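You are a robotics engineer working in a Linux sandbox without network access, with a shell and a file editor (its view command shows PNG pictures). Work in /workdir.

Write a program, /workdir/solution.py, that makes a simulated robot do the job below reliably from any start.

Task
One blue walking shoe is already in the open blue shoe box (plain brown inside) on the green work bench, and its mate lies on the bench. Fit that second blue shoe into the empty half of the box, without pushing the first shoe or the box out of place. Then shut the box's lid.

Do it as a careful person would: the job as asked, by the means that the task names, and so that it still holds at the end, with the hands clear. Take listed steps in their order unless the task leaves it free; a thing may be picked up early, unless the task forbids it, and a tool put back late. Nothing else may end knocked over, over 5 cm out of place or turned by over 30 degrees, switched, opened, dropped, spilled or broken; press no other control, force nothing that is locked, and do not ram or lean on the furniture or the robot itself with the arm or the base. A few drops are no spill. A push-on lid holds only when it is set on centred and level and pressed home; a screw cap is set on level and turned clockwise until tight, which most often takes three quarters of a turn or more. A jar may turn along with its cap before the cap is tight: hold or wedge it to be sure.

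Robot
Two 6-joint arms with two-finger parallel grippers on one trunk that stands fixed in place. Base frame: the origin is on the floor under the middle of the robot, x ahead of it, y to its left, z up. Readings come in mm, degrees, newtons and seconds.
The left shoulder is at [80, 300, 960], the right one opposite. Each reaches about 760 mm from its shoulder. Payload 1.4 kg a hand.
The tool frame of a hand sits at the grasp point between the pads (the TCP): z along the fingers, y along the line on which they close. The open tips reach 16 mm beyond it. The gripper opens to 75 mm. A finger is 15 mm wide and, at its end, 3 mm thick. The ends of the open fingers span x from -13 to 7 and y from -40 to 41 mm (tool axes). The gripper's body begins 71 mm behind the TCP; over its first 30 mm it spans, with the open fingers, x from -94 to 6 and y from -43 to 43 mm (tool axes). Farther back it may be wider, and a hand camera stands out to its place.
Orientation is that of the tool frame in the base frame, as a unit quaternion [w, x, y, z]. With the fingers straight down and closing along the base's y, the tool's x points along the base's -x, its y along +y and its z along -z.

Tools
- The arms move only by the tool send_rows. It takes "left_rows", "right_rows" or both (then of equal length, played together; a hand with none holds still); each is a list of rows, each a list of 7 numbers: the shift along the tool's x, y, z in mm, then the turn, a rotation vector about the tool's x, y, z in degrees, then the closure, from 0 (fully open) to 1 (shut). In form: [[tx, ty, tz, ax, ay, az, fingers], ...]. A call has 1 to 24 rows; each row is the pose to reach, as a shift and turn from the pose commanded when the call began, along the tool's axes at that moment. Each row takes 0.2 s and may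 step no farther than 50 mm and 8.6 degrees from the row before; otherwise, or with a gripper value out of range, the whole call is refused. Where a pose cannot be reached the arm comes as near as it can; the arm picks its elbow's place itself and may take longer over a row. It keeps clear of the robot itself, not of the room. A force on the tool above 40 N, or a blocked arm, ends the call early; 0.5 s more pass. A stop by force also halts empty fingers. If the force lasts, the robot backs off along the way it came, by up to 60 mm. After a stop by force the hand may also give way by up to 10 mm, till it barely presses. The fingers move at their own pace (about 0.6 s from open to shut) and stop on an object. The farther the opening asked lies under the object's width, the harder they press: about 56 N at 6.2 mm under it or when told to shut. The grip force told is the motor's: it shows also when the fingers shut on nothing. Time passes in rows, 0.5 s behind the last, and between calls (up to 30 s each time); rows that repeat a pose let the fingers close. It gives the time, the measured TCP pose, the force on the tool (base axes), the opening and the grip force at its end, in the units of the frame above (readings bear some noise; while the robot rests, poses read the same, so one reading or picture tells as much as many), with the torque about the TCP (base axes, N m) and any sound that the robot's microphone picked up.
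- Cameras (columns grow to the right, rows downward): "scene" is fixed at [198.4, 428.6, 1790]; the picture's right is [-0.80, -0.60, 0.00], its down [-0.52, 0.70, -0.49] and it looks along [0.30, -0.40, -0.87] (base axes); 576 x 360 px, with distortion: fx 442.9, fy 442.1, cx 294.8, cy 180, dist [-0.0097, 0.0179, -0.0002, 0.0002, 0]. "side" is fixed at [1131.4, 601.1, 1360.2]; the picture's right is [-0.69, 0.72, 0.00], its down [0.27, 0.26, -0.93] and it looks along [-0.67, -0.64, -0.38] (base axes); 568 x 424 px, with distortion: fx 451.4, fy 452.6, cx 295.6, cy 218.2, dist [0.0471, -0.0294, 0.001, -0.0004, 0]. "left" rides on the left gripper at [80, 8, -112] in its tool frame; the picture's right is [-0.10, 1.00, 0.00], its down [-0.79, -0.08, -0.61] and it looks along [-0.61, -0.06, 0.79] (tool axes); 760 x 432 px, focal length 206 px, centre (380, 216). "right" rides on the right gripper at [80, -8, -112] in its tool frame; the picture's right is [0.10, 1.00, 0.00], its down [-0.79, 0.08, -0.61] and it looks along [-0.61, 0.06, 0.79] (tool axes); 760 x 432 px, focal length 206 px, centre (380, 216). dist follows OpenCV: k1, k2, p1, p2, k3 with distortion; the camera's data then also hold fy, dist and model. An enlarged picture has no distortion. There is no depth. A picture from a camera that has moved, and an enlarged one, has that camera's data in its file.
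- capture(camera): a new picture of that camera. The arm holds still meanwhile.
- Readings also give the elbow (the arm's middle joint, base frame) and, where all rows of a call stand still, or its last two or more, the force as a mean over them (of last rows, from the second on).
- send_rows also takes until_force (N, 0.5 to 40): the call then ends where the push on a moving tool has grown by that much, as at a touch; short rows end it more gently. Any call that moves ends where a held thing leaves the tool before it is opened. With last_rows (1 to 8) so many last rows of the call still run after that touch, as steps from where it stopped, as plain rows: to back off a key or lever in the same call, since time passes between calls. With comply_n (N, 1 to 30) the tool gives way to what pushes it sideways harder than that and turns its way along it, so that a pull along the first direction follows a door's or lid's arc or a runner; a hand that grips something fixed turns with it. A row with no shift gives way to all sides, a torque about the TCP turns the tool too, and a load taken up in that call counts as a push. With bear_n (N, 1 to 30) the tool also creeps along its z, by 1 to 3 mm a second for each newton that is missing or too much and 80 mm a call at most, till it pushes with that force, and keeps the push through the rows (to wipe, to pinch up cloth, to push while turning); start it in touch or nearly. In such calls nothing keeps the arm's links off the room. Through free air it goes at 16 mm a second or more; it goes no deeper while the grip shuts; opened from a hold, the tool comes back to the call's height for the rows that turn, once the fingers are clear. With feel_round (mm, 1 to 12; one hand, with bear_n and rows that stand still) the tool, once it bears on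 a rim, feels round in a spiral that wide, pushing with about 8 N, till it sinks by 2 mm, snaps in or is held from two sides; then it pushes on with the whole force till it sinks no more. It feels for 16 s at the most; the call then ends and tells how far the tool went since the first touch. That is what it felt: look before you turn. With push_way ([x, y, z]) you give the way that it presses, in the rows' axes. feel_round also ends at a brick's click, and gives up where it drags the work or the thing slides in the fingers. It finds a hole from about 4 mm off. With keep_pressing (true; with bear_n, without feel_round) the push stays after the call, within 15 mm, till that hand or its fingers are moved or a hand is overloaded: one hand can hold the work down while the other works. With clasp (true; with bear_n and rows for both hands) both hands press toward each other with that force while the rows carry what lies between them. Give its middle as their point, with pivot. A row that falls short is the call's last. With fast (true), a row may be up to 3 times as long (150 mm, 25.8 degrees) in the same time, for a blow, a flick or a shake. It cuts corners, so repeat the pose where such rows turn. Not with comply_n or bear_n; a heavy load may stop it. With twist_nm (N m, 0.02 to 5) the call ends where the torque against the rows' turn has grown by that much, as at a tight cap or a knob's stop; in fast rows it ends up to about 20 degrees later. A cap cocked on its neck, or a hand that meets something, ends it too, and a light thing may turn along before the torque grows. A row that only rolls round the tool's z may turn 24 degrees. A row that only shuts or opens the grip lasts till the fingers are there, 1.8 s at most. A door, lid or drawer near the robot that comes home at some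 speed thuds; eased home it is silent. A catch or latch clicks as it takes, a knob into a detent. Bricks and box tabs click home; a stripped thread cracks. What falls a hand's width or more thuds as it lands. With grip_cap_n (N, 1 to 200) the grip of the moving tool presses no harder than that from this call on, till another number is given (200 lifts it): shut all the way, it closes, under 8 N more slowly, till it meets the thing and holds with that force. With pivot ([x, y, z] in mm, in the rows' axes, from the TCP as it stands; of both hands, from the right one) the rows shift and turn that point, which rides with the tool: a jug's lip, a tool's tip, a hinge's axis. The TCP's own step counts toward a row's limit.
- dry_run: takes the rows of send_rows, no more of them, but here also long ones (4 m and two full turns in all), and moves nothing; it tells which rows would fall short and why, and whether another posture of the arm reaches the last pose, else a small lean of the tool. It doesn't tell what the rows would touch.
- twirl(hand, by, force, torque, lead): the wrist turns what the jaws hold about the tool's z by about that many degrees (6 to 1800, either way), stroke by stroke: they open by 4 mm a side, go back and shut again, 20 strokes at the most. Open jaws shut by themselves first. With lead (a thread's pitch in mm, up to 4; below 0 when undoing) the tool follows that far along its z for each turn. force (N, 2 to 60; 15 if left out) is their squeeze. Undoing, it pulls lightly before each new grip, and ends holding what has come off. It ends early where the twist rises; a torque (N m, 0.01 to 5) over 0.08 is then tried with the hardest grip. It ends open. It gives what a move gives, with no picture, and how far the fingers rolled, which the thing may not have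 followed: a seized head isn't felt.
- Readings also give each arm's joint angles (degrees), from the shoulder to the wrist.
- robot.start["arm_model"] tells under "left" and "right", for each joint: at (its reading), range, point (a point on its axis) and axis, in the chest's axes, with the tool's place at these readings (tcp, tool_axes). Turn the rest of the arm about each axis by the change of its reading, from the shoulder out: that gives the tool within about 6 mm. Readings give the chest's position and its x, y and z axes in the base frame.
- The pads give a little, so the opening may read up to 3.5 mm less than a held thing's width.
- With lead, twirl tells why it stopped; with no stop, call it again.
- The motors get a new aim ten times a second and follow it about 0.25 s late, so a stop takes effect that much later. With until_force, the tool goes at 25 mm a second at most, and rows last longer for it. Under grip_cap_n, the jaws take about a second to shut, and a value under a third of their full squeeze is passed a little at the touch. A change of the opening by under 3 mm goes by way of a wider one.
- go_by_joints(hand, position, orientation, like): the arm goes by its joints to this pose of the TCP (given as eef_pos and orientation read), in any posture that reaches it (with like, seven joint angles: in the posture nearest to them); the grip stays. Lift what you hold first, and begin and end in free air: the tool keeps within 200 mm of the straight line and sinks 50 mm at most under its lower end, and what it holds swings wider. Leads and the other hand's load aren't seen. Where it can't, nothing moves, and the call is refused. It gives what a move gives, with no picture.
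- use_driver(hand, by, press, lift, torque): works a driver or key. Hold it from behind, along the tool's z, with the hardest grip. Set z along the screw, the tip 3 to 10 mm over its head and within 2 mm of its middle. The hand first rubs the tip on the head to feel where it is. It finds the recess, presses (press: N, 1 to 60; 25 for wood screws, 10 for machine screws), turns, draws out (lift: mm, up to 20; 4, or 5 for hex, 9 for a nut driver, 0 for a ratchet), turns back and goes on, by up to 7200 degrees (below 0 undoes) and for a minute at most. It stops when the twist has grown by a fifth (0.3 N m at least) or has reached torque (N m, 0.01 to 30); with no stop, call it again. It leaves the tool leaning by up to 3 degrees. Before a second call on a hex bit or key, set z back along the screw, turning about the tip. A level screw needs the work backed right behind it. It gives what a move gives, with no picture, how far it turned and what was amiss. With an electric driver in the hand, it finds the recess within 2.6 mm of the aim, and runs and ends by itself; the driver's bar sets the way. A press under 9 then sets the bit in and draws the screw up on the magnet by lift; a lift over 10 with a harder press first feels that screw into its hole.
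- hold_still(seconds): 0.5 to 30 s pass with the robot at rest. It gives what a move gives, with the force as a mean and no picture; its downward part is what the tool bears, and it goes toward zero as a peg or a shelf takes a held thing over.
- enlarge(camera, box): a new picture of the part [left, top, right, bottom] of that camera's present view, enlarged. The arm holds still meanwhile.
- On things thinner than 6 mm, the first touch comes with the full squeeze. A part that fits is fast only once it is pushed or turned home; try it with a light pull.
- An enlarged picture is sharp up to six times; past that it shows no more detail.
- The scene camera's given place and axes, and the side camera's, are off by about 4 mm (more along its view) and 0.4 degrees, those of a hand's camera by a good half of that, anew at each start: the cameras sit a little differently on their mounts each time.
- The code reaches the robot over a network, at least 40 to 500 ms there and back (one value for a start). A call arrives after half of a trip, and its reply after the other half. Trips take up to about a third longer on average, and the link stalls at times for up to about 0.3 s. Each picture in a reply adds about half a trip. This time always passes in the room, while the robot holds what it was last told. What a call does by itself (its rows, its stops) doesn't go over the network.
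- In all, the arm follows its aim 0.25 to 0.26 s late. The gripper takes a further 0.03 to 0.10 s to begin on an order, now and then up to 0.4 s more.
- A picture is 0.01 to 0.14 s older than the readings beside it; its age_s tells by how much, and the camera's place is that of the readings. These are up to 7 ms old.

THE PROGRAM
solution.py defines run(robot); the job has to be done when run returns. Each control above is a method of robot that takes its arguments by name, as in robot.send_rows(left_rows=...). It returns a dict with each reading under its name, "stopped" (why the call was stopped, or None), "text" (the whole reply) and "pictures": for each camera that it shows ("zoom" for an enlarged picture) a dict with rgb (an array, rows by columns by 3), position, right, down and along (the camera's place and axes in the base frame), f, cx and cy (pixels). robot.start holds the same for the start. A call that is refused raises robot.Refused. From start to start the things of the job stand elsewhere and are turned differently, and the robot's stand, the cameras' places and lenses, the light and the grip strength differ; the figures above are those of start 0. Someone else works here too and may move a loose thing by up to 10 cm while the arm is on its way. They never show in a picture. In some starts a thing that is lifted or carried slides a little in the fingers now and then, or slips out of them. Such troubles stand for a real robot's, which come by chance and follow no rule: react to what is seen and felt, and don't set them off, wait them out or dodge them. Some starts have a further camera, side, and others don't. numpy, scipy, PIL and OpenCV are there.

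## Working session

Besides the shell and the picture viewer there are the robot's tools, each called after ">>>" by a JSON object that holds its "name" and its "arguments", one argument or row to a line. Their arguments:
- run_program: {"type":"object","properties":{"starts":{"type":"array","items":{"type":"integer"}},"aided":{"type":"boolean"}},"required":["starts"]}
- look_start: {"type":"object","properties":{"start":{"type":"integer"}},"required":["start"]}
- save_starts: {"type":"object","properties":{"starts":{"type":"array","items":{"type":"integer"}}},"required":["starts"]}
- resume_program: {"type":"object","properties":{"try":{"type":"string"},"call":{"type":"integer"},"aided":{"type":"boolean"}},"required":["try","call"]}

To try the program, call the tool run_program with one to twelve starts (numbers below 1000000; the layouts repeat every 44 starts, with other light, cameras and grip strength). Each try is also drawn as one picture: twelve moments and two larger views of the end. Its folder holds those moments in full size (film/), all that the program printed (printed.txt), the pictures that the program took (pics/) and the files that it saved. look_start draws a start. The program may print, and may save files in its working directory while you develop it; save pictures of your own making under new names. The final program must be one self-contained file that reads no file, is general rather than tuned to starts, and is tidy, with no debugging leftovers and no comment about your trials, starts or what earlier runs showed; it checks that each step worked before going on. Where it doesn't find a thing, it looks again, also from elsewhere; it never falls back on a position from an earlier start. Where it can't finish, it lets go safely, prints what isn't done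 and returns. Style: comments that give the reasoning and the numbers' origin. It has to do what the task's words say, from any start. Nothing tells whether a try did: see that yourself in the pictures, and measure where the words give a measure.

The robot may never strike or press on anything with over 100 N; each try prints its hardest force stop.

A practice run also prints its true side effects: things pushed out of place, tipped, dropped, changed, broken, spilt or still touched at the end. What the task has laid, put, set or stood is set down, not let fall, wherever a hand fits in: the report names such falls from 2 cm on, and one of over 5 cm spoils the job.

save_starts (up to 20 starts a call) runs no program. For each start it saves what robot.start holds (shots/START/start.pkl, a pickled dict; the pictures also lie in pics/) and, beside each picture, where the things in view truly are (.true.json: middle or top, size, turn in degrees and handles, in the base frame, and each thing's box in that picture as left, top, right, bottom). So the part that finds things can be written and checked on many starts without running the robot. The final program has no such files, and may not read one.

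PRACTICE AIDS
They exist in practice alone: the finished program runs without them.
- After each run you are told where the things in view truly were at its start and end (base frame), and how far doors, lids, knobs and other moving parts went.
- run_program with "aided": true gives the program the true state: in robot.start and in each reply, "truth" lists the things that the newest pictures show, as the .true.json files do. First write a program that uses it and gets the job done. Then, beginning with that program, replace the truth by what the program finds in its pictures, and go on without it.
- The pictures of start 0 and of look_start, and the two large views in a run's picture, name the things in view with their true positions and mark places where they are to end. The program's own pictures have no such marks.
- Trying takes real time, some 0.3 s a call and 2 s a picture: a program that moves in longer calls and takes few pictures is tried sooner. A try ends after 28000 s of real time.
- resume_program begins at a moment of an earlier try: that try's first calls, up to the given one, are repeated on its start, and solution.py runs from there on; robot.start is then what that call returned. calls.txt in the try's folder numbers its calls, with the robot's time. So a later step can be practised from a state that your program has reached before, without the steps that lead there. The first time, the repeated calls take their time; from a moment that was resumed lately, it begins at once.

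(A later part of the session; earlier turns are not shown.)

```bash
cd /workdir; cat dev/src/g_*.py; cat dev/build.sh dev/spy.py
```

```text
# ---------------------------------------------------------------------------------------------
# The job
# ---------------------------------------------------------------------------------------------

BLOCKS = {"box": WALL_BLOCKS, "lid": LID_BLOCKS, "first": SHOE_BLOCKS, "shoe": SHOE_BLOCKS}
# Postures beside the trunk, out of the cameras' way, and postures for a hand to look over the bench.
PARKED = {hand: np.array([55.0 * side, -12, 102, 65, 0, 0]) for hand, side in SIDE.items()}
LOOKOUTS = grid(range(-60, 61, 20), (-10, 5, 20), (50, 65, 80), (80,), (-25, 0, 25), range(-100, 101, 50))
OVER_OPEN_LID = 1060.0      # a TCP this high clears the box even if the box has not been found yet
# Evidence along an outline: a missing thing gives under 0.3, one in place 0.5 to 0.9.  A box that
# is a little way off may give 0.5 too, as its edges run alike.
SURE, CLEAR = 0.42, 0.6
WALL_GAP = (0.8, 15.0)  # the opening reads about 7 mm on the curved collar, 2 on its very edge and 0 on nothing
HIGHEST_HOLD = 60.0     # of the TCP over the sole: higher up, the pads have little of the wall left
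ROUNDS = 12


class Job:
    def __init__(self, robot):
        self.world = World()
        self.arms = Arms(robot, self.world)
        self.eyes = Eyes(robot, self.world)
        self.troubles = (Trouble, robot.Refused)
        self.taken_from = np.eye(4)
        self.last_touched = None    # where a hand last had the shoe, and so may have toppled it
        self.way_out = None         # for a hand close to the work: a pose to which it can go back straight
        self.to_do = ["the second shoe is not in the box", "the lid is not shut"]

    # --- Going about

    @property
    def holder(self):
        return self.world.carrier.get("shoe")

    def hold(self):
        """The held shoe in the frame of the tool as it is read."""
        return self.world.own[self.holder] @ self.world.own["shoe"]

    def as_read(self, hand, tool):
        """What the tool has to read for it to be truly at this pose."""
        return tool @ inverse(self.world.own[hand])

    def room(self, hand=None, but=()):
        things = self.world.things(("shoe",) if self.holder else ())
        blocks = [(pose, BLOCKS[name]) for name, (_, pose) in things.items() if name not in but]
        outline = np.concatenate([apply(pose, mesh.points) for mesh, pose in (*things.values(), (RIGHT_SHOE, self.taken_from))])
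        return Room([(np.eye(4), TRUNK_BLOCKS)] + blocks, outline, self.world.arm(OTHER[hand]) if hand else None)

    def go(self, hand, posture):
        """Takes the arm to a posture, well clear of everything."""
        world, room, loaded = self.world, self.room(hand), self.holder == hand

        def gaps(postures):
            rows = room.around_arm(hand, postures, world.gaps[hand])
            if loaded:
                shoes = tool_of(hand, postures) @ self.hold()
                heights, inside = height_of(shoes), read_map(world.inside, place_of(shoes @ shift(SHOE_MIDDLE)))
                # The shoe may slip at any time, so it is best carried over the bench and low.  These two
                # wishes count a tenth: only the widest margin keeps it 50 mm inside and under 250 mm.
                rows += room.around_shoe(shoes) + [heights - LOW_THINGS, 30 + inside / 10, 60 - heights / 10]
            return np.array(rows)

        way = WayFinder(gaps, world.postures[hand], posture, world.random).find()
        self.way_out = None
        self.arms.follow(hand, way, STEADY if loaded else BRISK)

    def park(self):
        """Takes both hands out of the way, first the one that has less far to go."""
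        away = {hand: travel(self.world.postures[hand], PARKED[hand]) for hand in SIDE}
        for hand in sorted(SIDE, key=away.get):
            if away[hand] > 60:
                self.go(hand, PARKED[hand])

    # --- Looking

    def look(self, *groups, hand=None):
        """Fits all to close-ups of these groups of things, and to what the hand sees."""
        self.arms.rest()
        views = [view for group in groups for view in self.eyes.close_ups(*group)]
        return self.world.fit(views + self.eyes.whole([hand] if hand else []))

    def guesses(self, name, hand):
        """Searches the fixed cameras' pictures, or a hand's, for a thing: in each way in which it may lie."""
        world, views = self.world, self.eyes.whole([hand] if hand else self.eyes.fixed)
        yield world.find_box(views) if name == "box" else world.find_shoe(views)
        if name == "shoe" and self.last_touched is not None and world.find_toppled_shoe(views, self.last_touched):
            middle = place_of(world.pose("shoe") @ shift(SHOE_MIDDLE))
            yield hand or world.find_toppled_shoe(self.eyes.close_ups("shoe"), middle)

    def search(self, name, hand=None, to_beat=0.0):
        """Tells whether a search finds a thing, and a closer look bears that out."""
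        best, found = (max(SURE, to_beat), dict(self.world.own)), False
        for _ in filter(None, self.guesses(name, hand)):
            seen = agreement(self.look([name], hand=hand), name)
            if seen > best[0]:
                best, found = (seen, dict(self.world.own)), True
            if seen > CLEAR:
                break
        self.world.own = best[1]
        return found

    def lookouts(self, points):
        """Each hand with each lookout that it can take, and how well it sees these points from there."""
        for hand in SIDE:
            view, gap, tools = self.eyes.at_start[hand], self.world.gaps[hand], tool_of(hand, LOOKOUTS)
            free = (self.room(hand).for_arm(hand, LOOKOUTS, gap) > 2 * ROOMY) & (tools[:, 2, 3] > OVER_OPEN_LID)
            for posture, tool in zip(LOOKOUTS[free], tools[free]):
                view.pose = tool @ view.mount
                seen = self.world.in_sight(view, points, arm_balls(hand, posture, gap), ["shoe", "first"])
                whole = view.shows(view.project(points), 50)
                yield hand, posture, seen * whole / length(points - view.eye)

    def search_from_above(self, name):
        """Searches with the hands' cameras: first where the thing last was, and what was out of sight so far."""
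        world = self.world
        points = grid(range(300, 800, 50), range(-600, 601, 50), [BENCH_Z + 50])
        worth = 1 + 20.0 * (length(points - place_of(world.own.get(name, np.eye(4)))) < 130)
        for camera in self.eyes.fixed:
            worth[world.in_sight(self.eyes.at_start[camera], points, world.robot(), ["shoe"])] /= 5
        for _ in range(3):
            hand, posture, sight = max(self.lookouts(points), key=lambda lookout: lookout[2] @ worth)
            self.go(hand, posture)
            self.arms.rest()
            seen = self.search(name, hand)
            self.park()
            if seen:
                return
            worth[sight > 0] /= 10
        raise Trouble(f"the {name} is nowhere to be seen")

    def survey(self, *names):
        """Makes sure where these things are, with the arms out of the way: someone may have moved them."""
        self.park()
        found = self.look(*[[name] for name in names if name in self.world.own])
        for name in names:
            seen = agreement(found, name)
            if seen < CLEAR and not self.search(name, to_beat=seen) and seen < SURE:
                self.search_from_above(name)

    def expect(self, name, found):
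        """Breaks off a step if a thing is not seen in its place, or is seen better in another."""
        world, seen = self.world, agreement(found, name)
        if seen < CLEAR:
            before, points = dict(world.own), MESHES[name].points
            self.search(name, to_beat=seen)
            if seen < SURE or length(apply(world.own[name], points) - apply(before[name], points)).max() > ROOMY:
                raise Trouble(f"the {name} is no longer where it was")
            world.own = before

    def see_lid(self):
        """The lid's angle, wherever in its swing it has come to rest."""
        self.world.find_lid(self.eyes.whole(self.eyes.fixed))
        self.expect("box", self.look(["box", "lid"]))
        return self.world.lid_angle

    # --- The shoe

    def goals(self):
        """The middle of the room beside the first shoe, with the toe to either end."""
        first_side = self.world.own["first"][1, 3] - SHOE_SURFACE[..., 1].max()
        middle = (first_side + CARD_THICKNESS - BOX_Y) / 2
        return self.world.pose("box") @ shift([0, middle, CARD_THICKNESS]) @ about(Z, [0, 180])

    def shoe_is_in(self):
        shoe = inverse(self.world.pose("box")) @ self.world.pose("shoe")
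        x, y, z = apply(shoe, RIGHT_SHOE.points).T
        return np.abs(x).max() < BOX_X + 5 and -BOX_Y - 5 < y.min() and y.mean() < 0 and z.max() < BOX_H

    def spots(self):
        """Poses on bare bench at which the shoe may be set down."""
        spots = on_bench(*grid(np.arange(280, 720, 25), np.arange(-500, 501, 30), np.arange(0, 360, 20)).T)
        # Toe and heel may jut out over what is not seen, such as the bench's edge.
        spots = spots[read_map(self.world.bare, apply(spots, SHOE_SURFACE[1] * [0.85, 1, 1])).min(1) > 0.5]
        room = self.room(but=["shoe"])
        return spots[np.minimum(room.for_shoe(spots), room.for_shoe(shift(ABOVE_PINCH * Z) @ spots)) > ROOMY]

    def plan(self):
        """The best route, and whether the lid has to be raised out of its way first."""
        self.world.map_bench(self.eyes.whole(["scene"])[0])

        def route():
            return best_route(self.room(but=["shoe"]), self.world.pose("shoe"), self.goals(), self.spots())

        angle, as_it_is = self.world.lid_angle, route()
        if as_it_is.cost > EXTRA_STEP + 1 and angle > LID_UPRIGHT + 20:
            self.world.lid_angle = LID_UPRIGHT
            raised = route()
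            self.world.lid_angle = angle
            if raised.cost + EXTRA_STEP < as_it_is.cost:
                return raised, True
        if not np.isfinite(as_it_is.cost):
            raise Trouble("no hand can bring the shoe into the box from where it lies")
        return as_it_is, False

    def take(self, hand, pinch, hold):
        """Pinches the shoe's collar and lifts it."""
        world, arms = self.world, self.arms

        def waiting():
            return self.as_read(hand, above(world.pose("shoe"), pinch))

        arms.grip(hand, PINCH_GAP)
        world.own[hand] = np.eye(4)
        self.go(hand, nearest_posture(hand, waiting() @ shift(-40 * Z)))
        for _ in range(2):
            self.expect("shoe", self.look(["shoe"], hand=hand))
            arms.settle(hand, waiting(), 3)
        self.taken_from, self.way_out = world.pose("shoe"), (hand, waiting())
        self.last_touched, tool = place_of(self.taken_from), self.as_read(hand, self.taken_from @ pinch)
        arms.settle(hand, tool, 3)
        arms.grip(hand, 0)
        if not WALL_GAP[0] < world.gaps[hand] < WALL_GAP[1]:
            arms.grip(hand, PINCH_GAP)
            raise Trouble("the fingers missed the collar")
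        world.carrier["shoe"], world.own["shoe"], self.way_out = hand, hold, None
        in_box = (np.abs(place_of(inverse(world.pose("box")) @ self.taken_from))[:2] < (BOX_X, BOX_Y)).all()
        self.lift(hand, tool, max(ABOVE_PINCH, in_box * (BOX_H + OVER_RIM - height_of(self.taken_from))))
        self.check_hold(["shoe"])
        if inverse(world.own["shoe"])[2, 3] > HIGHEST_HOLD:
            raise Trouble("the shoe has slid to the fingers' ends")

    def lift(self, hand, tool, height=ABOVE_PINCH):
        """Goes straight up from a pose.  The load has just changed, so the first move ends well off."""
        self.arms.slide(hand, shift(height * Z) @ tool)
        self.arms.settle(hand, shift(height * Z) @ tool, 7)

    def still_held(self):
        if self.holder and self.world.gaps[self.holder] < WALL_GAP[0]:
            self.note_release()
        return self.holder is not None

    def check_hold(self, *groups):
        """Sees how the shoe sits in the fingers: it turns as it is taken up, and it may slide."""
        found = self.look(*groups, hand=self.holder)
        if not self.still_held():
            raise Trouble("the shoe slipped out of the fingers")
        return found

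    def way_down(self, goals):
        cost, tools = best_descent(self.room(), self.holder, self.hold(), goals)
        if not np.isfinite(cost):
            raise Trouble("the arm cannot set the shoe down there with this hold")
        return tools

    def note_release(self):
        shoe = self.world.pose("shoe")
        del self.world.carrier["shoe"]
        self.world.own["shoe"] = on_bench(*place_of(shoe)[:2], heading_of(shoe))
        self.last_touched = place_of(shoe)

    def let_go(self, tools):
        """Ends a way down with the shoe's weight off the arm, opens, and goes back up."""
        hand, arms = self.holder, self.arms
        arms.settle(hand, tools[-2], 3)
        arms.slide(hand, tools[-1], GENTLE / 2)
        # The arm is aimed high by its sag under the shoe, and would spring up by that much on opening.
        arms.send(hand, np.linspace(arms.aims[hand], nearest_posture(hand, tools[-1]), 5)[1:])
        self.note_release()
        self.way_out = None
        arms.grip(hand, RELEASE_GAP)
        self.lift(hand, self.world.read[hand])

    def put_on_bench(self, spot):
        self.go(self.holder, posture_for(self.holder, self.way_down([spot])[0]))
        self.check_hold(["shoe"])
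        tools = self.way_down([spot])
        self.arms.follow(self.holder, posture_for(self.holder, tools[:-1]), GENTLE)
        self.let_go(tools)

    def put_in_box(self):
        """Lowers the shoe in stages, with a look before each.  Tells whether it is then seen to lie in the box."""
        hand = self.holder
        self.go(hand, posture_for(hand, self.way_down(self.goals())[0]))
        for first, last in ((0, 1), (1, 5), (5, DESCENT_STEPS - 1)):
            self.expect("box", self.check_hold(["box", "shoe"]))
            tools = self.way_down(self.goals())
            self.way_out = hand, tools[0]
            self.arms.follow(hand, posture_for(hand, tools[first:last]), GENTLE)
            self.arms.settle(hand, tools[last - 1], 3)
        self.let_go(tools)
        self.world.own["shoe"] = shift(CARD_THICKNESS * Z) @ self.world.own["shoe"]
        return agreement(self.look(["box"], hand=hand), "shoe") > CLEAR and self.shoe_is_in()

    def box_the_shoe(self):
        """One round of work on the shoe.  Tells whether it is seen to lie in the box."""
        self.survey("box", "shoe")
        if self.shoe_is_in():
            return True
        route, lid_first = self.plan()
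        if lid_first:
            self.push_lid(LID_UPRIGHT)
            return False
        self.take(route.hand, route.pinch, route.hold)
        if route.stop is None:
            return self.put_in_box()
        self.put_on_bench(route.stop)
        return False

    # --- The lid

    def push_lid(self, angle):
        world, arms = self.world, self.arms
        room, box = self.room(but=["lid"]), world.pose("box")
        pushes = {hand: lid_push(room, hand, box, world.lid_angle, angle) for hand in SIDE}
        hand = min(SIDE, key=lambda hand: pushes[hand][0])
        if pushes[hand][1] is None:
            raise Trouble("the lid is out of reach")
        way = inverse(box) @ pushes[hand][1]
        arms.grip(hand, 0)
        self.go(hand, nearest_posture(hand, box @ way[0] @ shift(-45 * Z)))
        self.expect("box", self.look(["box", "lid"], hand=hand))
        tools = self.as_read(hand, world.pose("box") @ way)
        try:
            arms.settle(hand, tools[0], 4)
            arms.follow(hand, [nearest_posture(hand, tool) for tool in tools[1:]], GENTLE)
            world.lid_angle = angle if angle > LID_TIPPED else 0
        finally:
            arms.rest(1)
            self.see_lid()

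    def shut_the_lid(self):
        """One round of work on the lid.  Tells whether it is seen to be shut."""
        self.survey("box")
        angle = self.see_lid()
        if angle > LID_SHUT:
            self.push_lid(LID_TIPPED if angle > LID_TIPPED + PUSH_STEP else 0)
        return angle <= LID_SHUT

    # --- The whole

    def free_hands(self):
        """After a setback, the hand draws back from the work and sets down a shoe that it still holds."""
        with contextlib.suppress(*self.troubles):
            if self.way_out:
                self.arms.slide(*self.way_out)
        self.way_out = None
        if not self.still_held():
            return
        spots = np.concatenate([[on_bench(*place_of(self.taken_from)[:2], heading_of(self.taken_from))], self.spots()])
        cost = pinch_cost(self.room(), self.holder, spots, inverse(self.hold()))
        cost += length(place_of(spots) - place_of(self.taken_from)) / 200
        for spot in spots[np.argsort(cost)[:4]]:
            with contextlib.suppress(*self.troubles):
                self.put_on_bench(spot)
            if not self.still_held():
                return
        self.put_straight_down()

    def put_straight_down(self):
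        """The last resort: lowers the held shoe onto whatever lies under it, and lets go."""
        hand, shoe = self.holder, self.world.pose("shoe")
        steps = shift(np.outer(-np.arange(0, max(height_of(shoe), 1), 3), Z))
        gaps = self.room().for_shoe(steps @ shoe)
        lowest = np.argmax(np.r_[gaps < min(0, gaps[0]) - 3, True]) - 1
        self.let_go(steps[[max(lowest - 5, 0), lowest]] @ self.world.read[hand])

    def persist(self, step):
        """Repeats a step till it has worked, unless it meets the same trouble time after time."""
        troubles = []
        for _ in range(ROUNDS):
            try:
                if step():
                    return
                troubles.clear()
            except self.troubles as trouble:
                print(f"Looking again: {trouble}.")
                self.free_hands()
                troubles.append(str(trouble))
                if troubles.count(str(trouble)) == 4:
                    raise
        raise Trouble("it did not work in several tries")

    def work(self):
        # A first search comes before any move, so that the arms keep clear of the box from the start.
        if self.search("box"):
            self.search("shoe")
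        for step in (self.box_the_shoe, self.shut_the_lid):
            self.persist(step)
            self.to_do.pop(0)


def run(robot):
    job = Job(robot)
    try:
        job.work()
        print("Done: both shoes are in the box, and its lid is shut.")
    except job.troubles as trouble:
        print(f"Not done: {' and '.join(job.to_do)}.  The reason: {trouble}.")
        with contextlib.suppress(*job.troubles):
            job.park()
# sh build.sh [spy|noside] [drop]: writes dev/sol.py and ../solution.py (with the logging wrapper if asked; drop = let the shoe fall once, to test recovery)
cd /workdir/dev; cat src/[a-z]_*.py > sol.py; cp sol.py ../solution.py
if [ -n "$1" ]; then echo "NOSIDE='$1'=='noside';DROP='$2'=='drop'" >> ../solution.py; cat spy.py >> ../solution.py; fi


# ---- dev only ----
import pickle, time, copy
np.set_printoptions(suppress=True, precision=1, linewidth=200)
DBG=open('dbg.txt','w')
_print=print
def say(*a): _print(*a,file=DBG,flush=True)
def print(*a): _print(*a);say('%3d'%len(CALLS),*a)
LOG=[];CALLS=[];TRUTH={}
class Spy:
    def __init__(s,r):
        s.r=r;s.start=r.start;s.Refused=r.Refused;s.t(r.start)
        if NOSIDE: s.start=dict(r.start);s.start['pictures']={k:v for k,v in r.start['pictures'].items() if k!='side'}
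    def t(s,o):
        if o.get('truth'): TRUTH.setdefault('all',[]).append(o['truth'])
    def __getattr__(s,n):
        def f(**k):
            o=getattr(s.r,n)(**k);s.t(o)
            CALLS.append((n,k,{a:b for a,b in o.items() if a not in('pictures',)}))
            if 'heard' in o['text']: say('#',len(CALLS),[l for l in o['text'].split('\n') if 'heard' in l])
            return o
        return f
_vi=View.__init__
def vi(s,camera,picture,cast,carrier):
    _vi(s,camera,picture,cast,carrier);p=dict(picture);p['rgb']=cv2.imencode('.png',np.ascontiguousarray(p['rgb']))[1];s.raw=(camera,p,cast,carrier)
View.__init__=vi
def truths():
    box=None;sh={};lid=None
    for th in TRUTH.get('all',[])[-6:]:
        for t in th:
            if t['name']=='blue shoe box' and 'centre' in t: box=t
            if t['name'].endswith('box lid'): lid=t['now']
        s=[t for t in th if t['name']=='walking shoe']
        if len(s)>=len(sh): sh=s
    return box,lid,sh
def report(w,tag,found=None):
    box,lid,sh=truths();o='%3d %s'%(len(CALLS),tag)
    if box and 'box' in w.own:
        B=on_bench(*box['centre'][:2],box['yaw']);E=inverse(B)@w.pose('box');o+=' box%s lid%+.0f'%(np.r_[(w.pose('box')-B)[:2,3],heading_of(E)],w.lid_angle-(lid or 0))
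        if 'shoe' in w.own and sh:
            S=inverse(w.pose('box'))@w.pose('shoe');c=apply(S,[[0,0,39]])[0]
            t=min(sh,key=lambda t:length(apply(inverse(B),[t['centre']])[0]-c));tc=apply(inverse(B),[t['centre']])[0]
            o+=' shoe%s'%np.r_[c-tc,(heading_of(S)-t['yaw']+box['yaw']+180)%360-180,tilt_of(S)-t['tilt']]
    if found: o+=' '+' '.join('%s.%s=%.2f/%d'%(c[:2],n[:2],p.mean(),len(p)) for (c,n),p in found.items() if n in('box','shoe') and len(p)>9)
    say(o)
_fit=World.fit
def fit(w,views):
    st=copy.deepcopy({k:getattr(w,k) for k in('own','read','postures','gaps','carrier')});f=_fit(w,views)
    if not(LOG and LOG[-1]['ids']==[id(v) for v in views] and LOG[-1]['call']==len(CALLS)):
        LOG.append(dict(call=len(CALLS),ids=[id(v) for v in views],state=st,views=[v.raw for v in views],truth=truths()))
    LOG[-1]['after']=dict(w.own)
    return f
World.fit=fit
_look=Job.look
def look(s,*a,**k):
    f=_look(s,*a,**k);report(s.world,'look',f);return f
Job.look=look
_send=Arms.send
def send(s,hand,aims):
    try:_send(s,hand,aims)
    finally: CALLS[-1][2].update(aim=s.aims[hand],hand=hand,q=s.world.postures[hand],held=s.world.carrier.get('shoe'),shoe=s.world.own.get('shoe'))
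Arms.send=send
def kind_of(p):
    k,l=np.argwhere(np.abs(PINCHES-p).max((2,3))<1e-6)[0];return str(HOLD_KINDS[k].astype(int).tolist()+[LEANS[l]]).replace(' ','')
if DROP:
    _pib=Job.put_in_box
    def pib(s):
        if getattr(s,'dropped',0): return _pib(s)
        s.dropped=1;h=s.holder;rng=np.random.default_rng(int(abs(s.world.read['scene'][0,3])*10));room=s.room(h);side=rng.random()<.35
        for _ in range(20000):
            if side:
                g=shift([*rng.uniform(-100,100,2),0])@s.taken_from@about(Z,rng.uniform(-50,50))@about(X,rng.choice([-1,1])*75);g=shift((50-height_of(g))*Z)@g
            else:
                g=s.world.pose('box')@shift([rng.uniform(-110,110),rng.uniform(-130,10),0])@about(Z,rng.uniform(-35,35)+180*rng.integers(2))@about(X,rng.uniform(-20,20));g=shift((140-height_of(g))*Z)@g
            q=posture_for(h,g@inverse(s.hold()))
            if slack_of(q)>5 and room.for_arm(h,q,7)>25 and room.for_shoe(g)>25 and read_map(s.world.inside,place_of(g)[None])[0]>110: break
        s.go(h,q);s.arms.rest();s.arms.grip(h,30);s.arms.grip(h,0);raise Trouble('DEV DROP')
    Job.put_in_box=pib
_br=best_route
def best_route(*a):
    r=_br(*a);say('route %.1f'%r.cost,r.hand,r.hand and kind_of(r.pinch),None if r.stop is None else (r.stop[:2,3],round(heading_of(r.stop))),len(a[3]));return r
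_run=run
def run(robot):
    t=time.process_time()
    try:_run(Spy(robot))
    finally:
        pickle.dump((LOG,CALLS),open('log.pkl','wb'));say('cpu %.0f calls %d'%(time.process_time()-t,len(CALLS)))
```

```bash
cd /workdir; ls runs; ls runs/013*; for d in runs/013*; do echo == $d; ls $d; done | head -50
```

```text
003_start24
003_start3
003_start7
004_start7
005_start7
006_start7
007_start7
008_start0
008_start13
008_start2
008_start3
008_start4
008_start6
009_start0
009_start17
009_start2
009_start4
009_start6
010_start0
010_start1
010_start10
010_start16
010_start19
010_start20
010_start26
010_start5
010_start8
010_start9
011_start11
011_start12
011_start19
011_start21
011_start23
011_start27
011_start28
011_start30
012_start14
012_start15
012_start18
012_start22
012_start24
012_start25
012_start29
012_start31
012_start44
012_start63
013_start51
013_start52
013_start53
013_start54
013_start55
013_start56
runs/013_start51:
calls.txt
dbg.txt
film
film.png
log.pkl
pics
printed.txt
solution.py

runs/013_start52:
calls.txt
dbg.txt
film
film.png
log.pkl
pics
printed.txt
solution.py

runs/013_start53:
calls.txt
dbg.txt
film
film.png
log.pkl
pics
printed.txt
solution.py

runs/013_start54:
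calls.txt
dbg.txt
film
film.png
log.pkl
pics
printed.txt
solution.py

runs/013_start55:
calls.txt
dbg.txt
film
film.png
log.pkl
pics
printed.txt
solution.py

runs/013_start56:
calls.txt
dbg.txt
film
film.png
log.pkl
pics
printed.txt
solution.py
== runs/013_start51
calls.txt
dbg.txt
film
film.png
log.pkl
pics
printed.txt
solution.py
== runs/013_start52
calls.txt
dbg.txt
film
film.png
log.pkl
pics
printed.txt
solution.py
== runs/013_start53
calls.txt
dbg.txt
film
film.png
log.pkl
pics
printed.txt
solution.py
== runs/013_start54
calls.txt
dbg.txt
film
film.png
log.pkl
pics
printed.txt
solution.py
== runs/013_start55
calls.txt
dbg.txt
film
film.png
log.pkl
pics
printed.txt
solution.py
== runs/013_start56
calls.txt
dbg.txt
film
film.png
```

```bash
cd /workdir/dev; cat tr.py calls.py holds.py replay.py; cat mc.py
```

```text
from replay import *
L,C=getlog(sys.argv[1]);last={}
for i,(n,k,c) in enumerate(C,1):
    if not int(sys.argv[2])<=i<=int(sys.argv[3]): continue
    o=['%s%s'%(t['name'][-3:],[round(x) for x in (*t['centre'],t['yaw'],t['tilt'])] if 'now' not in t else round(t['now'])) for t in sorted(c.get('truth',[]),key=lambda t:t['name']) if ('walking' in t['name'] or 'blue' in t['name']) and 'centre' in t]
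    new=[x for x in o if x not in last];last.update({x:1 for x in o})
    if new: print(i,n[:4],' '.join(new).replace(', ',','))
from sol import *
import pickle,sys
np.set_printoptions(suppress=True,precision=1,linewidth=200)
L,C=pickle.load(open(f'../runs/{sys.argv[1]}/log.pkl','rb'))
for i in range(int(sys.argv[2]),min(int(sys.argv[3]),len(C))+1):
    n,k,o=C[i-1]
    if n=='send_rows' and 'hand' in o:
        h=o['hand'];print(i,h[0],len(k[h+'_rows']),'q',o['q'].round().astype(int),'lead',o['aim']-o['q'],'p',np.array(o[h+'_eef_pos']).round().astype(int),'F',np.array(o[h+'_contact_force']).round().astype(int),o[h+'_finger_gap'],(o['stopped'] or '')[:60])
        if len(sys.argv)>4: print([l for l in o['text'].split('\n') if not l.startswith(('left_','right_','chest','time'))])
"""For each carry: distance TCP-to-true-shoe-centre per call, gaps, fitted holds; at each release: where it truly ended."""
from replay import *
for r in sorted(sum((glob.glob(f'../runs/{a}*/log.pkl') for a in sys.argv[1:]),[])):
    L,C=pickle.load(open(r,'rb'));fits={e['call']:e for e in L};o='';last=None
    for i,(n,k,c) in enumerate(C,1):
        if i in fits and fits[i]['state']['carrier'].get('shoe'): o+=' [z%.0f]'%inverse(fits[i]['after']['shoe'])[2,3]
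        if 'hand' not in c: continue
        h=c['held']
        if h:
            g=c[h+'_finger_gap']
            if last is None: o+=' |%d@%.0fs'%(i,c['time_s'])
            if last is None or abs(g-last)>.25: o+=' g%.1f'%g
            last=g
        elif last is not None: last=None;o+=' @%.0fs'%c['time_s']
    print(r[8:-8],o)
from sol import *
from common import sheet
import pickle,sys,copy,glob
np.set_printoptions(suppress=True,precision=1,linewidth=200)
def getlog(r): return pickle.load(open(f'/workdir/runs/{r}/log.pkl','rb'))
def mkview(raw):
    c,p,cast,car=raw;p=dict(p);p['rgb']=cv2.imdecode(p['rgb'],1);v=View(c,p,cast,car);v.rgb=p['rgb'];return v
def setup(e,after=False):
    w=World();w.__dict__.update(copy.deepcopy(e['state']))
    if after: w.own=dict(e['after'])
    return w,[mkview(r) for r in e['views']]
def draw(w,vs):
    ims={id(v):np.ascontiguousarray(v.rgb[...,::-1]) for v in vs}
    for v,n,pl,_,_ in w.edges(vs):
        for p in v.project(apply(w.pose(n),pl)): cv2.circle(ims[id(v)],tuple(np.rint(p).astype(int).tolist()),1,dict(box=(0,255,255),lid=(255,0,255),first=(0,255,0),shoe=(0,0,255))[n],-1)
    return list(ims.values())
if __name__=='__main__':
    L,C=getlog(sys.argv[1]);ims=[]
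    for c in sys.argv[2:]:
        e=[e for e in L if e['call']==int(c)][-1];ims+=draw(*setup(e,True))
    sheet(ims,min(3,len(ims)),'/tmp/v.png',(576,345) if len(ims)>2 else None)
"""Kinematic test with the shoe moved by 6-10 cm: mc.py seed0 seed1"""
from sim import *
def case(k):
    rng=np.random.default_rng(k);s=k%32
    d,th=load(s);b,l,g=parse(th);e=edge_of(s,b,g);box=on_bench(*b)
    while True:
        a=rng.uniform(0,6.283);r=rng.uniform(60,100);h=g+[r*np.cos(a),r*np.sin(a),rng.uniform(-15,15)]
        B=moved_balls(on_bench(*h),SHOE_BALLS)
        if (block_gaps(B[:,:3],box,WALL_BLOCKS)-B[:,3]).min()>8 and (np.r_[h[:2],0]-e[0])@e[1]>60 and B[:,0].max()<820: return d,b,l,h,e
if __name__=='__main__':
    ks=range(int(sys.argv[1]),int(sys.argv[2])) if len(sys.argv)==3 else map(int,sys.argv[1].split(','))
    for k in ks:
        c=case(k);print(k,k%32,c[1],c[3],sim(*c),flush=True)
```

```bash
cd /workdir/runs; for s in 51 53; do echo == $s; cut -c1-190 013_start$s/dbg.txt; done
```

```text
== 51
  5 look box[-2.8  3.6 -0.7] lid+2 sc.bo=0.31/305 si.bo=0.89/280
 10 look box[ 1.7  0.6 -0.8] lid+3 shoe[-1.1 -1.5  0.   0.4  0. ] sc.bo=0.48/193 sc.sh=0.80/169 si.bo=0.96/124 si.sh=0.67/224
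 17 look sc.bo=0.47/194 sc.sh=0.77/182 si.bo=0.91/180 si.sh=0.69/333
route 0.3 right [1,0,25,-72,7.0] None 1054
 24 look box[ 1.5 -1.2 -0.7] lid+1 shoe[ 2.1 -1.4  0.   0.4  0. ] sc.bo=0.46/193 sc.sh=0.80/183 si.bo=0.90/183 si.sh=0.71/336 ri.bo=0.70/200 ri.sh=0.70/122
 30 look box[ 3.5 -2.4 -0.7] lid+1 shoe[ 28.2 -70.    0.    4.    0. ] sc.bo=0.48/193 sc.sh=0.06/157 si.bo=0.86/140 si.sh=0.05/340 ri.bo=0.74/208 ri.sh=0.12/144
 35 look box[ 1.9 -0.1 -0.8] lid+4 shoe[-2.5 -1.8  0.   0.9  0. ] sc.bo=0.59/178 sc.sh=0.74/156 si.bo=0.91/96 si.sh=0.65/272
 35 Looking again: the shoe is no longer where it was.
 41 look sc.bo=0.57/178 sc.sh=0.76/191 si.bo=0.81/162 si.sh=0.69/318
route 0.6 right [1,0,35,-72,7.0] None 757
 48 look box[ 2.6 -1.5 -0.6] lid+1 shoe[ 0.1 -1.4  0.   0.7  0. ] sc.bo=0.60/179 sc.sh=0.78/193 si.bo=0.80/170 si.sh=0.70/318 ri.bo=0.88/228 ri.sh=0.70/123
 56 look box[ 2.7 -1.9 -0.7] lid+1 shoe[ 0.5 -2.1  0.   0.9  0. ] sc.bo=0.59/180 sc.sh=0.76/160 si.bo=0.82/156 si.sh=0.68/302 ri.bo=0.84/246 ri.sh=0.70/131
 66 look box[ 1.3 -3.1 -0.8] lid+2 shoe[ 1.4 -2.6  2.5  1.2  0.3] sc.bo=0.65/154 sc.sh=0.70/124 si.bo=0.81/136 si.sh=0.63/240 ri.bo=0.88/258 ri.sh=0.65/103
 70 Looking again: DEV DROP.
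 76 look sc.bo=0.52/156 sc.sh=0.09/209 si.bo=0.63/214 si.sh=0.15/177
 81 look sc.bo=0.26/268 sc.sh=0.07/101 si.bo=0.73/382 si.sh=0.11/108
 86 look sc.bo=0.54/158 sc.sh=0.41/169 si.bo=0.60/144 si.sh=0.01/194
 91 look sc.bo=0.59/170 sc.sh=0.70/262 si.bo=0.71/179 si.sh=0.69/181
route inf None None None 752
route inf None None None 887
 92 Looking again: no hand can bring the shoe into the box from where it lies.
 97 look sc.bo=0.59/168 sc.sh=0.70/261 si.bo=0.70/181 si.sh=0.68/181
route inf None None None 769
route inf None None None 884
 98 Looking again: no hand can bring the shoe into the box from where it lies.
103 look sc.bo=0.60/170 sc.sh=0.70/261 si.bo=0.70/179 si.sh=0.68/181
route inf None None None 781
route inf None None None 891
104 Looking again: no hand can bring the shoe into the box from where it lies.
109 look sc.bo=0.59/170 sc.sh=0.70/262 si.bo=0.69/179 si.sh=0.69/181
route inf None None None 778
route inf None None None 888
110 Looking again: no hand can bring the shoe into the box from where it lies.
110 Not done: the second shoe is not in the box and the lid is not shut.  The reason: no hand can bring the shoe into the box from where it lies.
cpu 161 calls 110
== 53
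  5 look box[-1.9  3.7 -0.5] lid+1 sc.bo=0.40/136 si.bo=0.88/354
 10 look box[-1.1  0.4 -0.6] lid+2 shoe[ 3.1 -1.2  0.   0.9  0. ] sc.bo=0.73/19 sc.sh=0.81/190 si.sh=0.70/246
 17 look sc.bo=0.67/19 sc.sh=0.80/183 si.bo=0.87/354 si.sh=0.71/339
route 0.2 right [1,0,15,-72,7.0] None 870
 24 look sc.bo=0.67/19 sc.sh=0.80/187 si.sh=0.74/337 ri.bo=0.79/46 ri.sh=0.80/122
 30 look sc.bo=0.66/18 sc.sh=0.01/168 si.sh=0.14/323 ri.bo=0.48/25 ri.sh=0.01/150
 35 look sc.sh=0.81/186 si.sh=0.75/342
 35 Looking again: the shoe is no longer where it was.
 41 look sc.bo=0.39/135 sc.sh=0.79/187 si.bo=0.87/354 si.sh=0.72/342
route 2.1 right [-1,180,15,-38,22] None 897
 48 look sc.sh=0.79/159 si.sh=0.75/343 ri.sh=0.86/138
 56 look sc.sh=0.76/134 si.sh=0.73/309 ri.sh=0.88/139
 66 look sc.sh=0.74/116 si.sh=0.71/256 ri.sh=0.88/95
 67 Looking again: the right arm did not get there (it fell short).
 72 look sc.sh=0.75/101 si.sh=0.73/212 ri.sh=0.88/102
 84 look sc.bo=0.39/135 sc.sh=0.76/191 si.bo=0.87/354 si.sh=0.72/297
route 0.9 right [-1,180,43,-38,7.0] None 877
 91 look sc.sh=0.73/129 si.sh=0.77/291 ri.sh=0.92/92
 99 look sc.sh=0.76/147 si.sh=0.77/254 ri.sh=0.90/100
110 look sc.sh=0.73/116 si.sh=0.73/233 ri.sh=0.51/64
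116 look box[-0.5  3.9 -0.6] lid+1 shoe[-0.1  0.8  0.9  0.2 -0.9] sc.bo=0.27/94 sc.sh=0.85/124 si.bo=0.91/297 si.sh=0.80/194 ri.bo=0.70/32 ri.sh=0.44/67
122 look box[-0.7  3.8 -0.5] lid+1 shoe[-0.5  1.6  0.5  0.2 -0.7] sc.bo=0.29/101 sc.sh=0.85/128 si.bo=0.90/303 si.sh=0.77/195 ri.bo=0.72/28 ri.sh=0.47/65
128 look box[ 0.4  5.4 -0.6] lid+1 shoe[-0.4  1.9  1.6  0.3  0.1] sc.bo=0.34/109 sc.sh=0.81/124 si.bo=0.91/320 si.sh=0.77/76 ri.bo=0.78/76 ri.sh=0.46/56
138 look box[0.7 5.3 0.5] lid+0 shoe[-1.5  0.9  0.  -1.2  0. ] sc.bo=0.35/101 sc.sh=0.81/121 si.bo=0.91/340 si.sh=0.80/35 ri.bo=0.78/90 ri.sh=0.73/103
142 look box[-1.1  4.4  0.5] lid+1 shoe[-1.1  1.3  0.  -1.   0. ] sc.bo=0.40/129 sc.sh=0.81/155 si.bo=0.89/371 si.sh=0.77/35
147 look sc.bo=0.36/119 sc.sh=0.80/133 si.bo=0.87/266 si.sh=0.77/26
153 look box[-1.4  1.3  0.5] lid+2 shoe[-1.7  1.8  0.  -1.1  0. ] sc.bo=0.37/118 sc.sh=0.82/131 si.bo=0.86/269 si.sh=0.77/26 le.bo=0.49/78
# 157 ['heard: thud']
163 look box[-3.2  6.  -0.4] lid-0 shoe[ 0.3 -3.4  0.  -0.4  0. ] sc.bo=0.62/217 si.bo=0.94/306
167 look box[-3.8  6.4 -0.4] lid-0 shoe[ 0.9 -3.9  0.  -0.4  0. ] sc.bo=0.62/214 si.bo=0.94/308
172 look sc.bo=0.62/218 si.bo=0.94/306
172 Done: both shoes are in the box, and its lid is shut.
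cpu 81 calls 172
```

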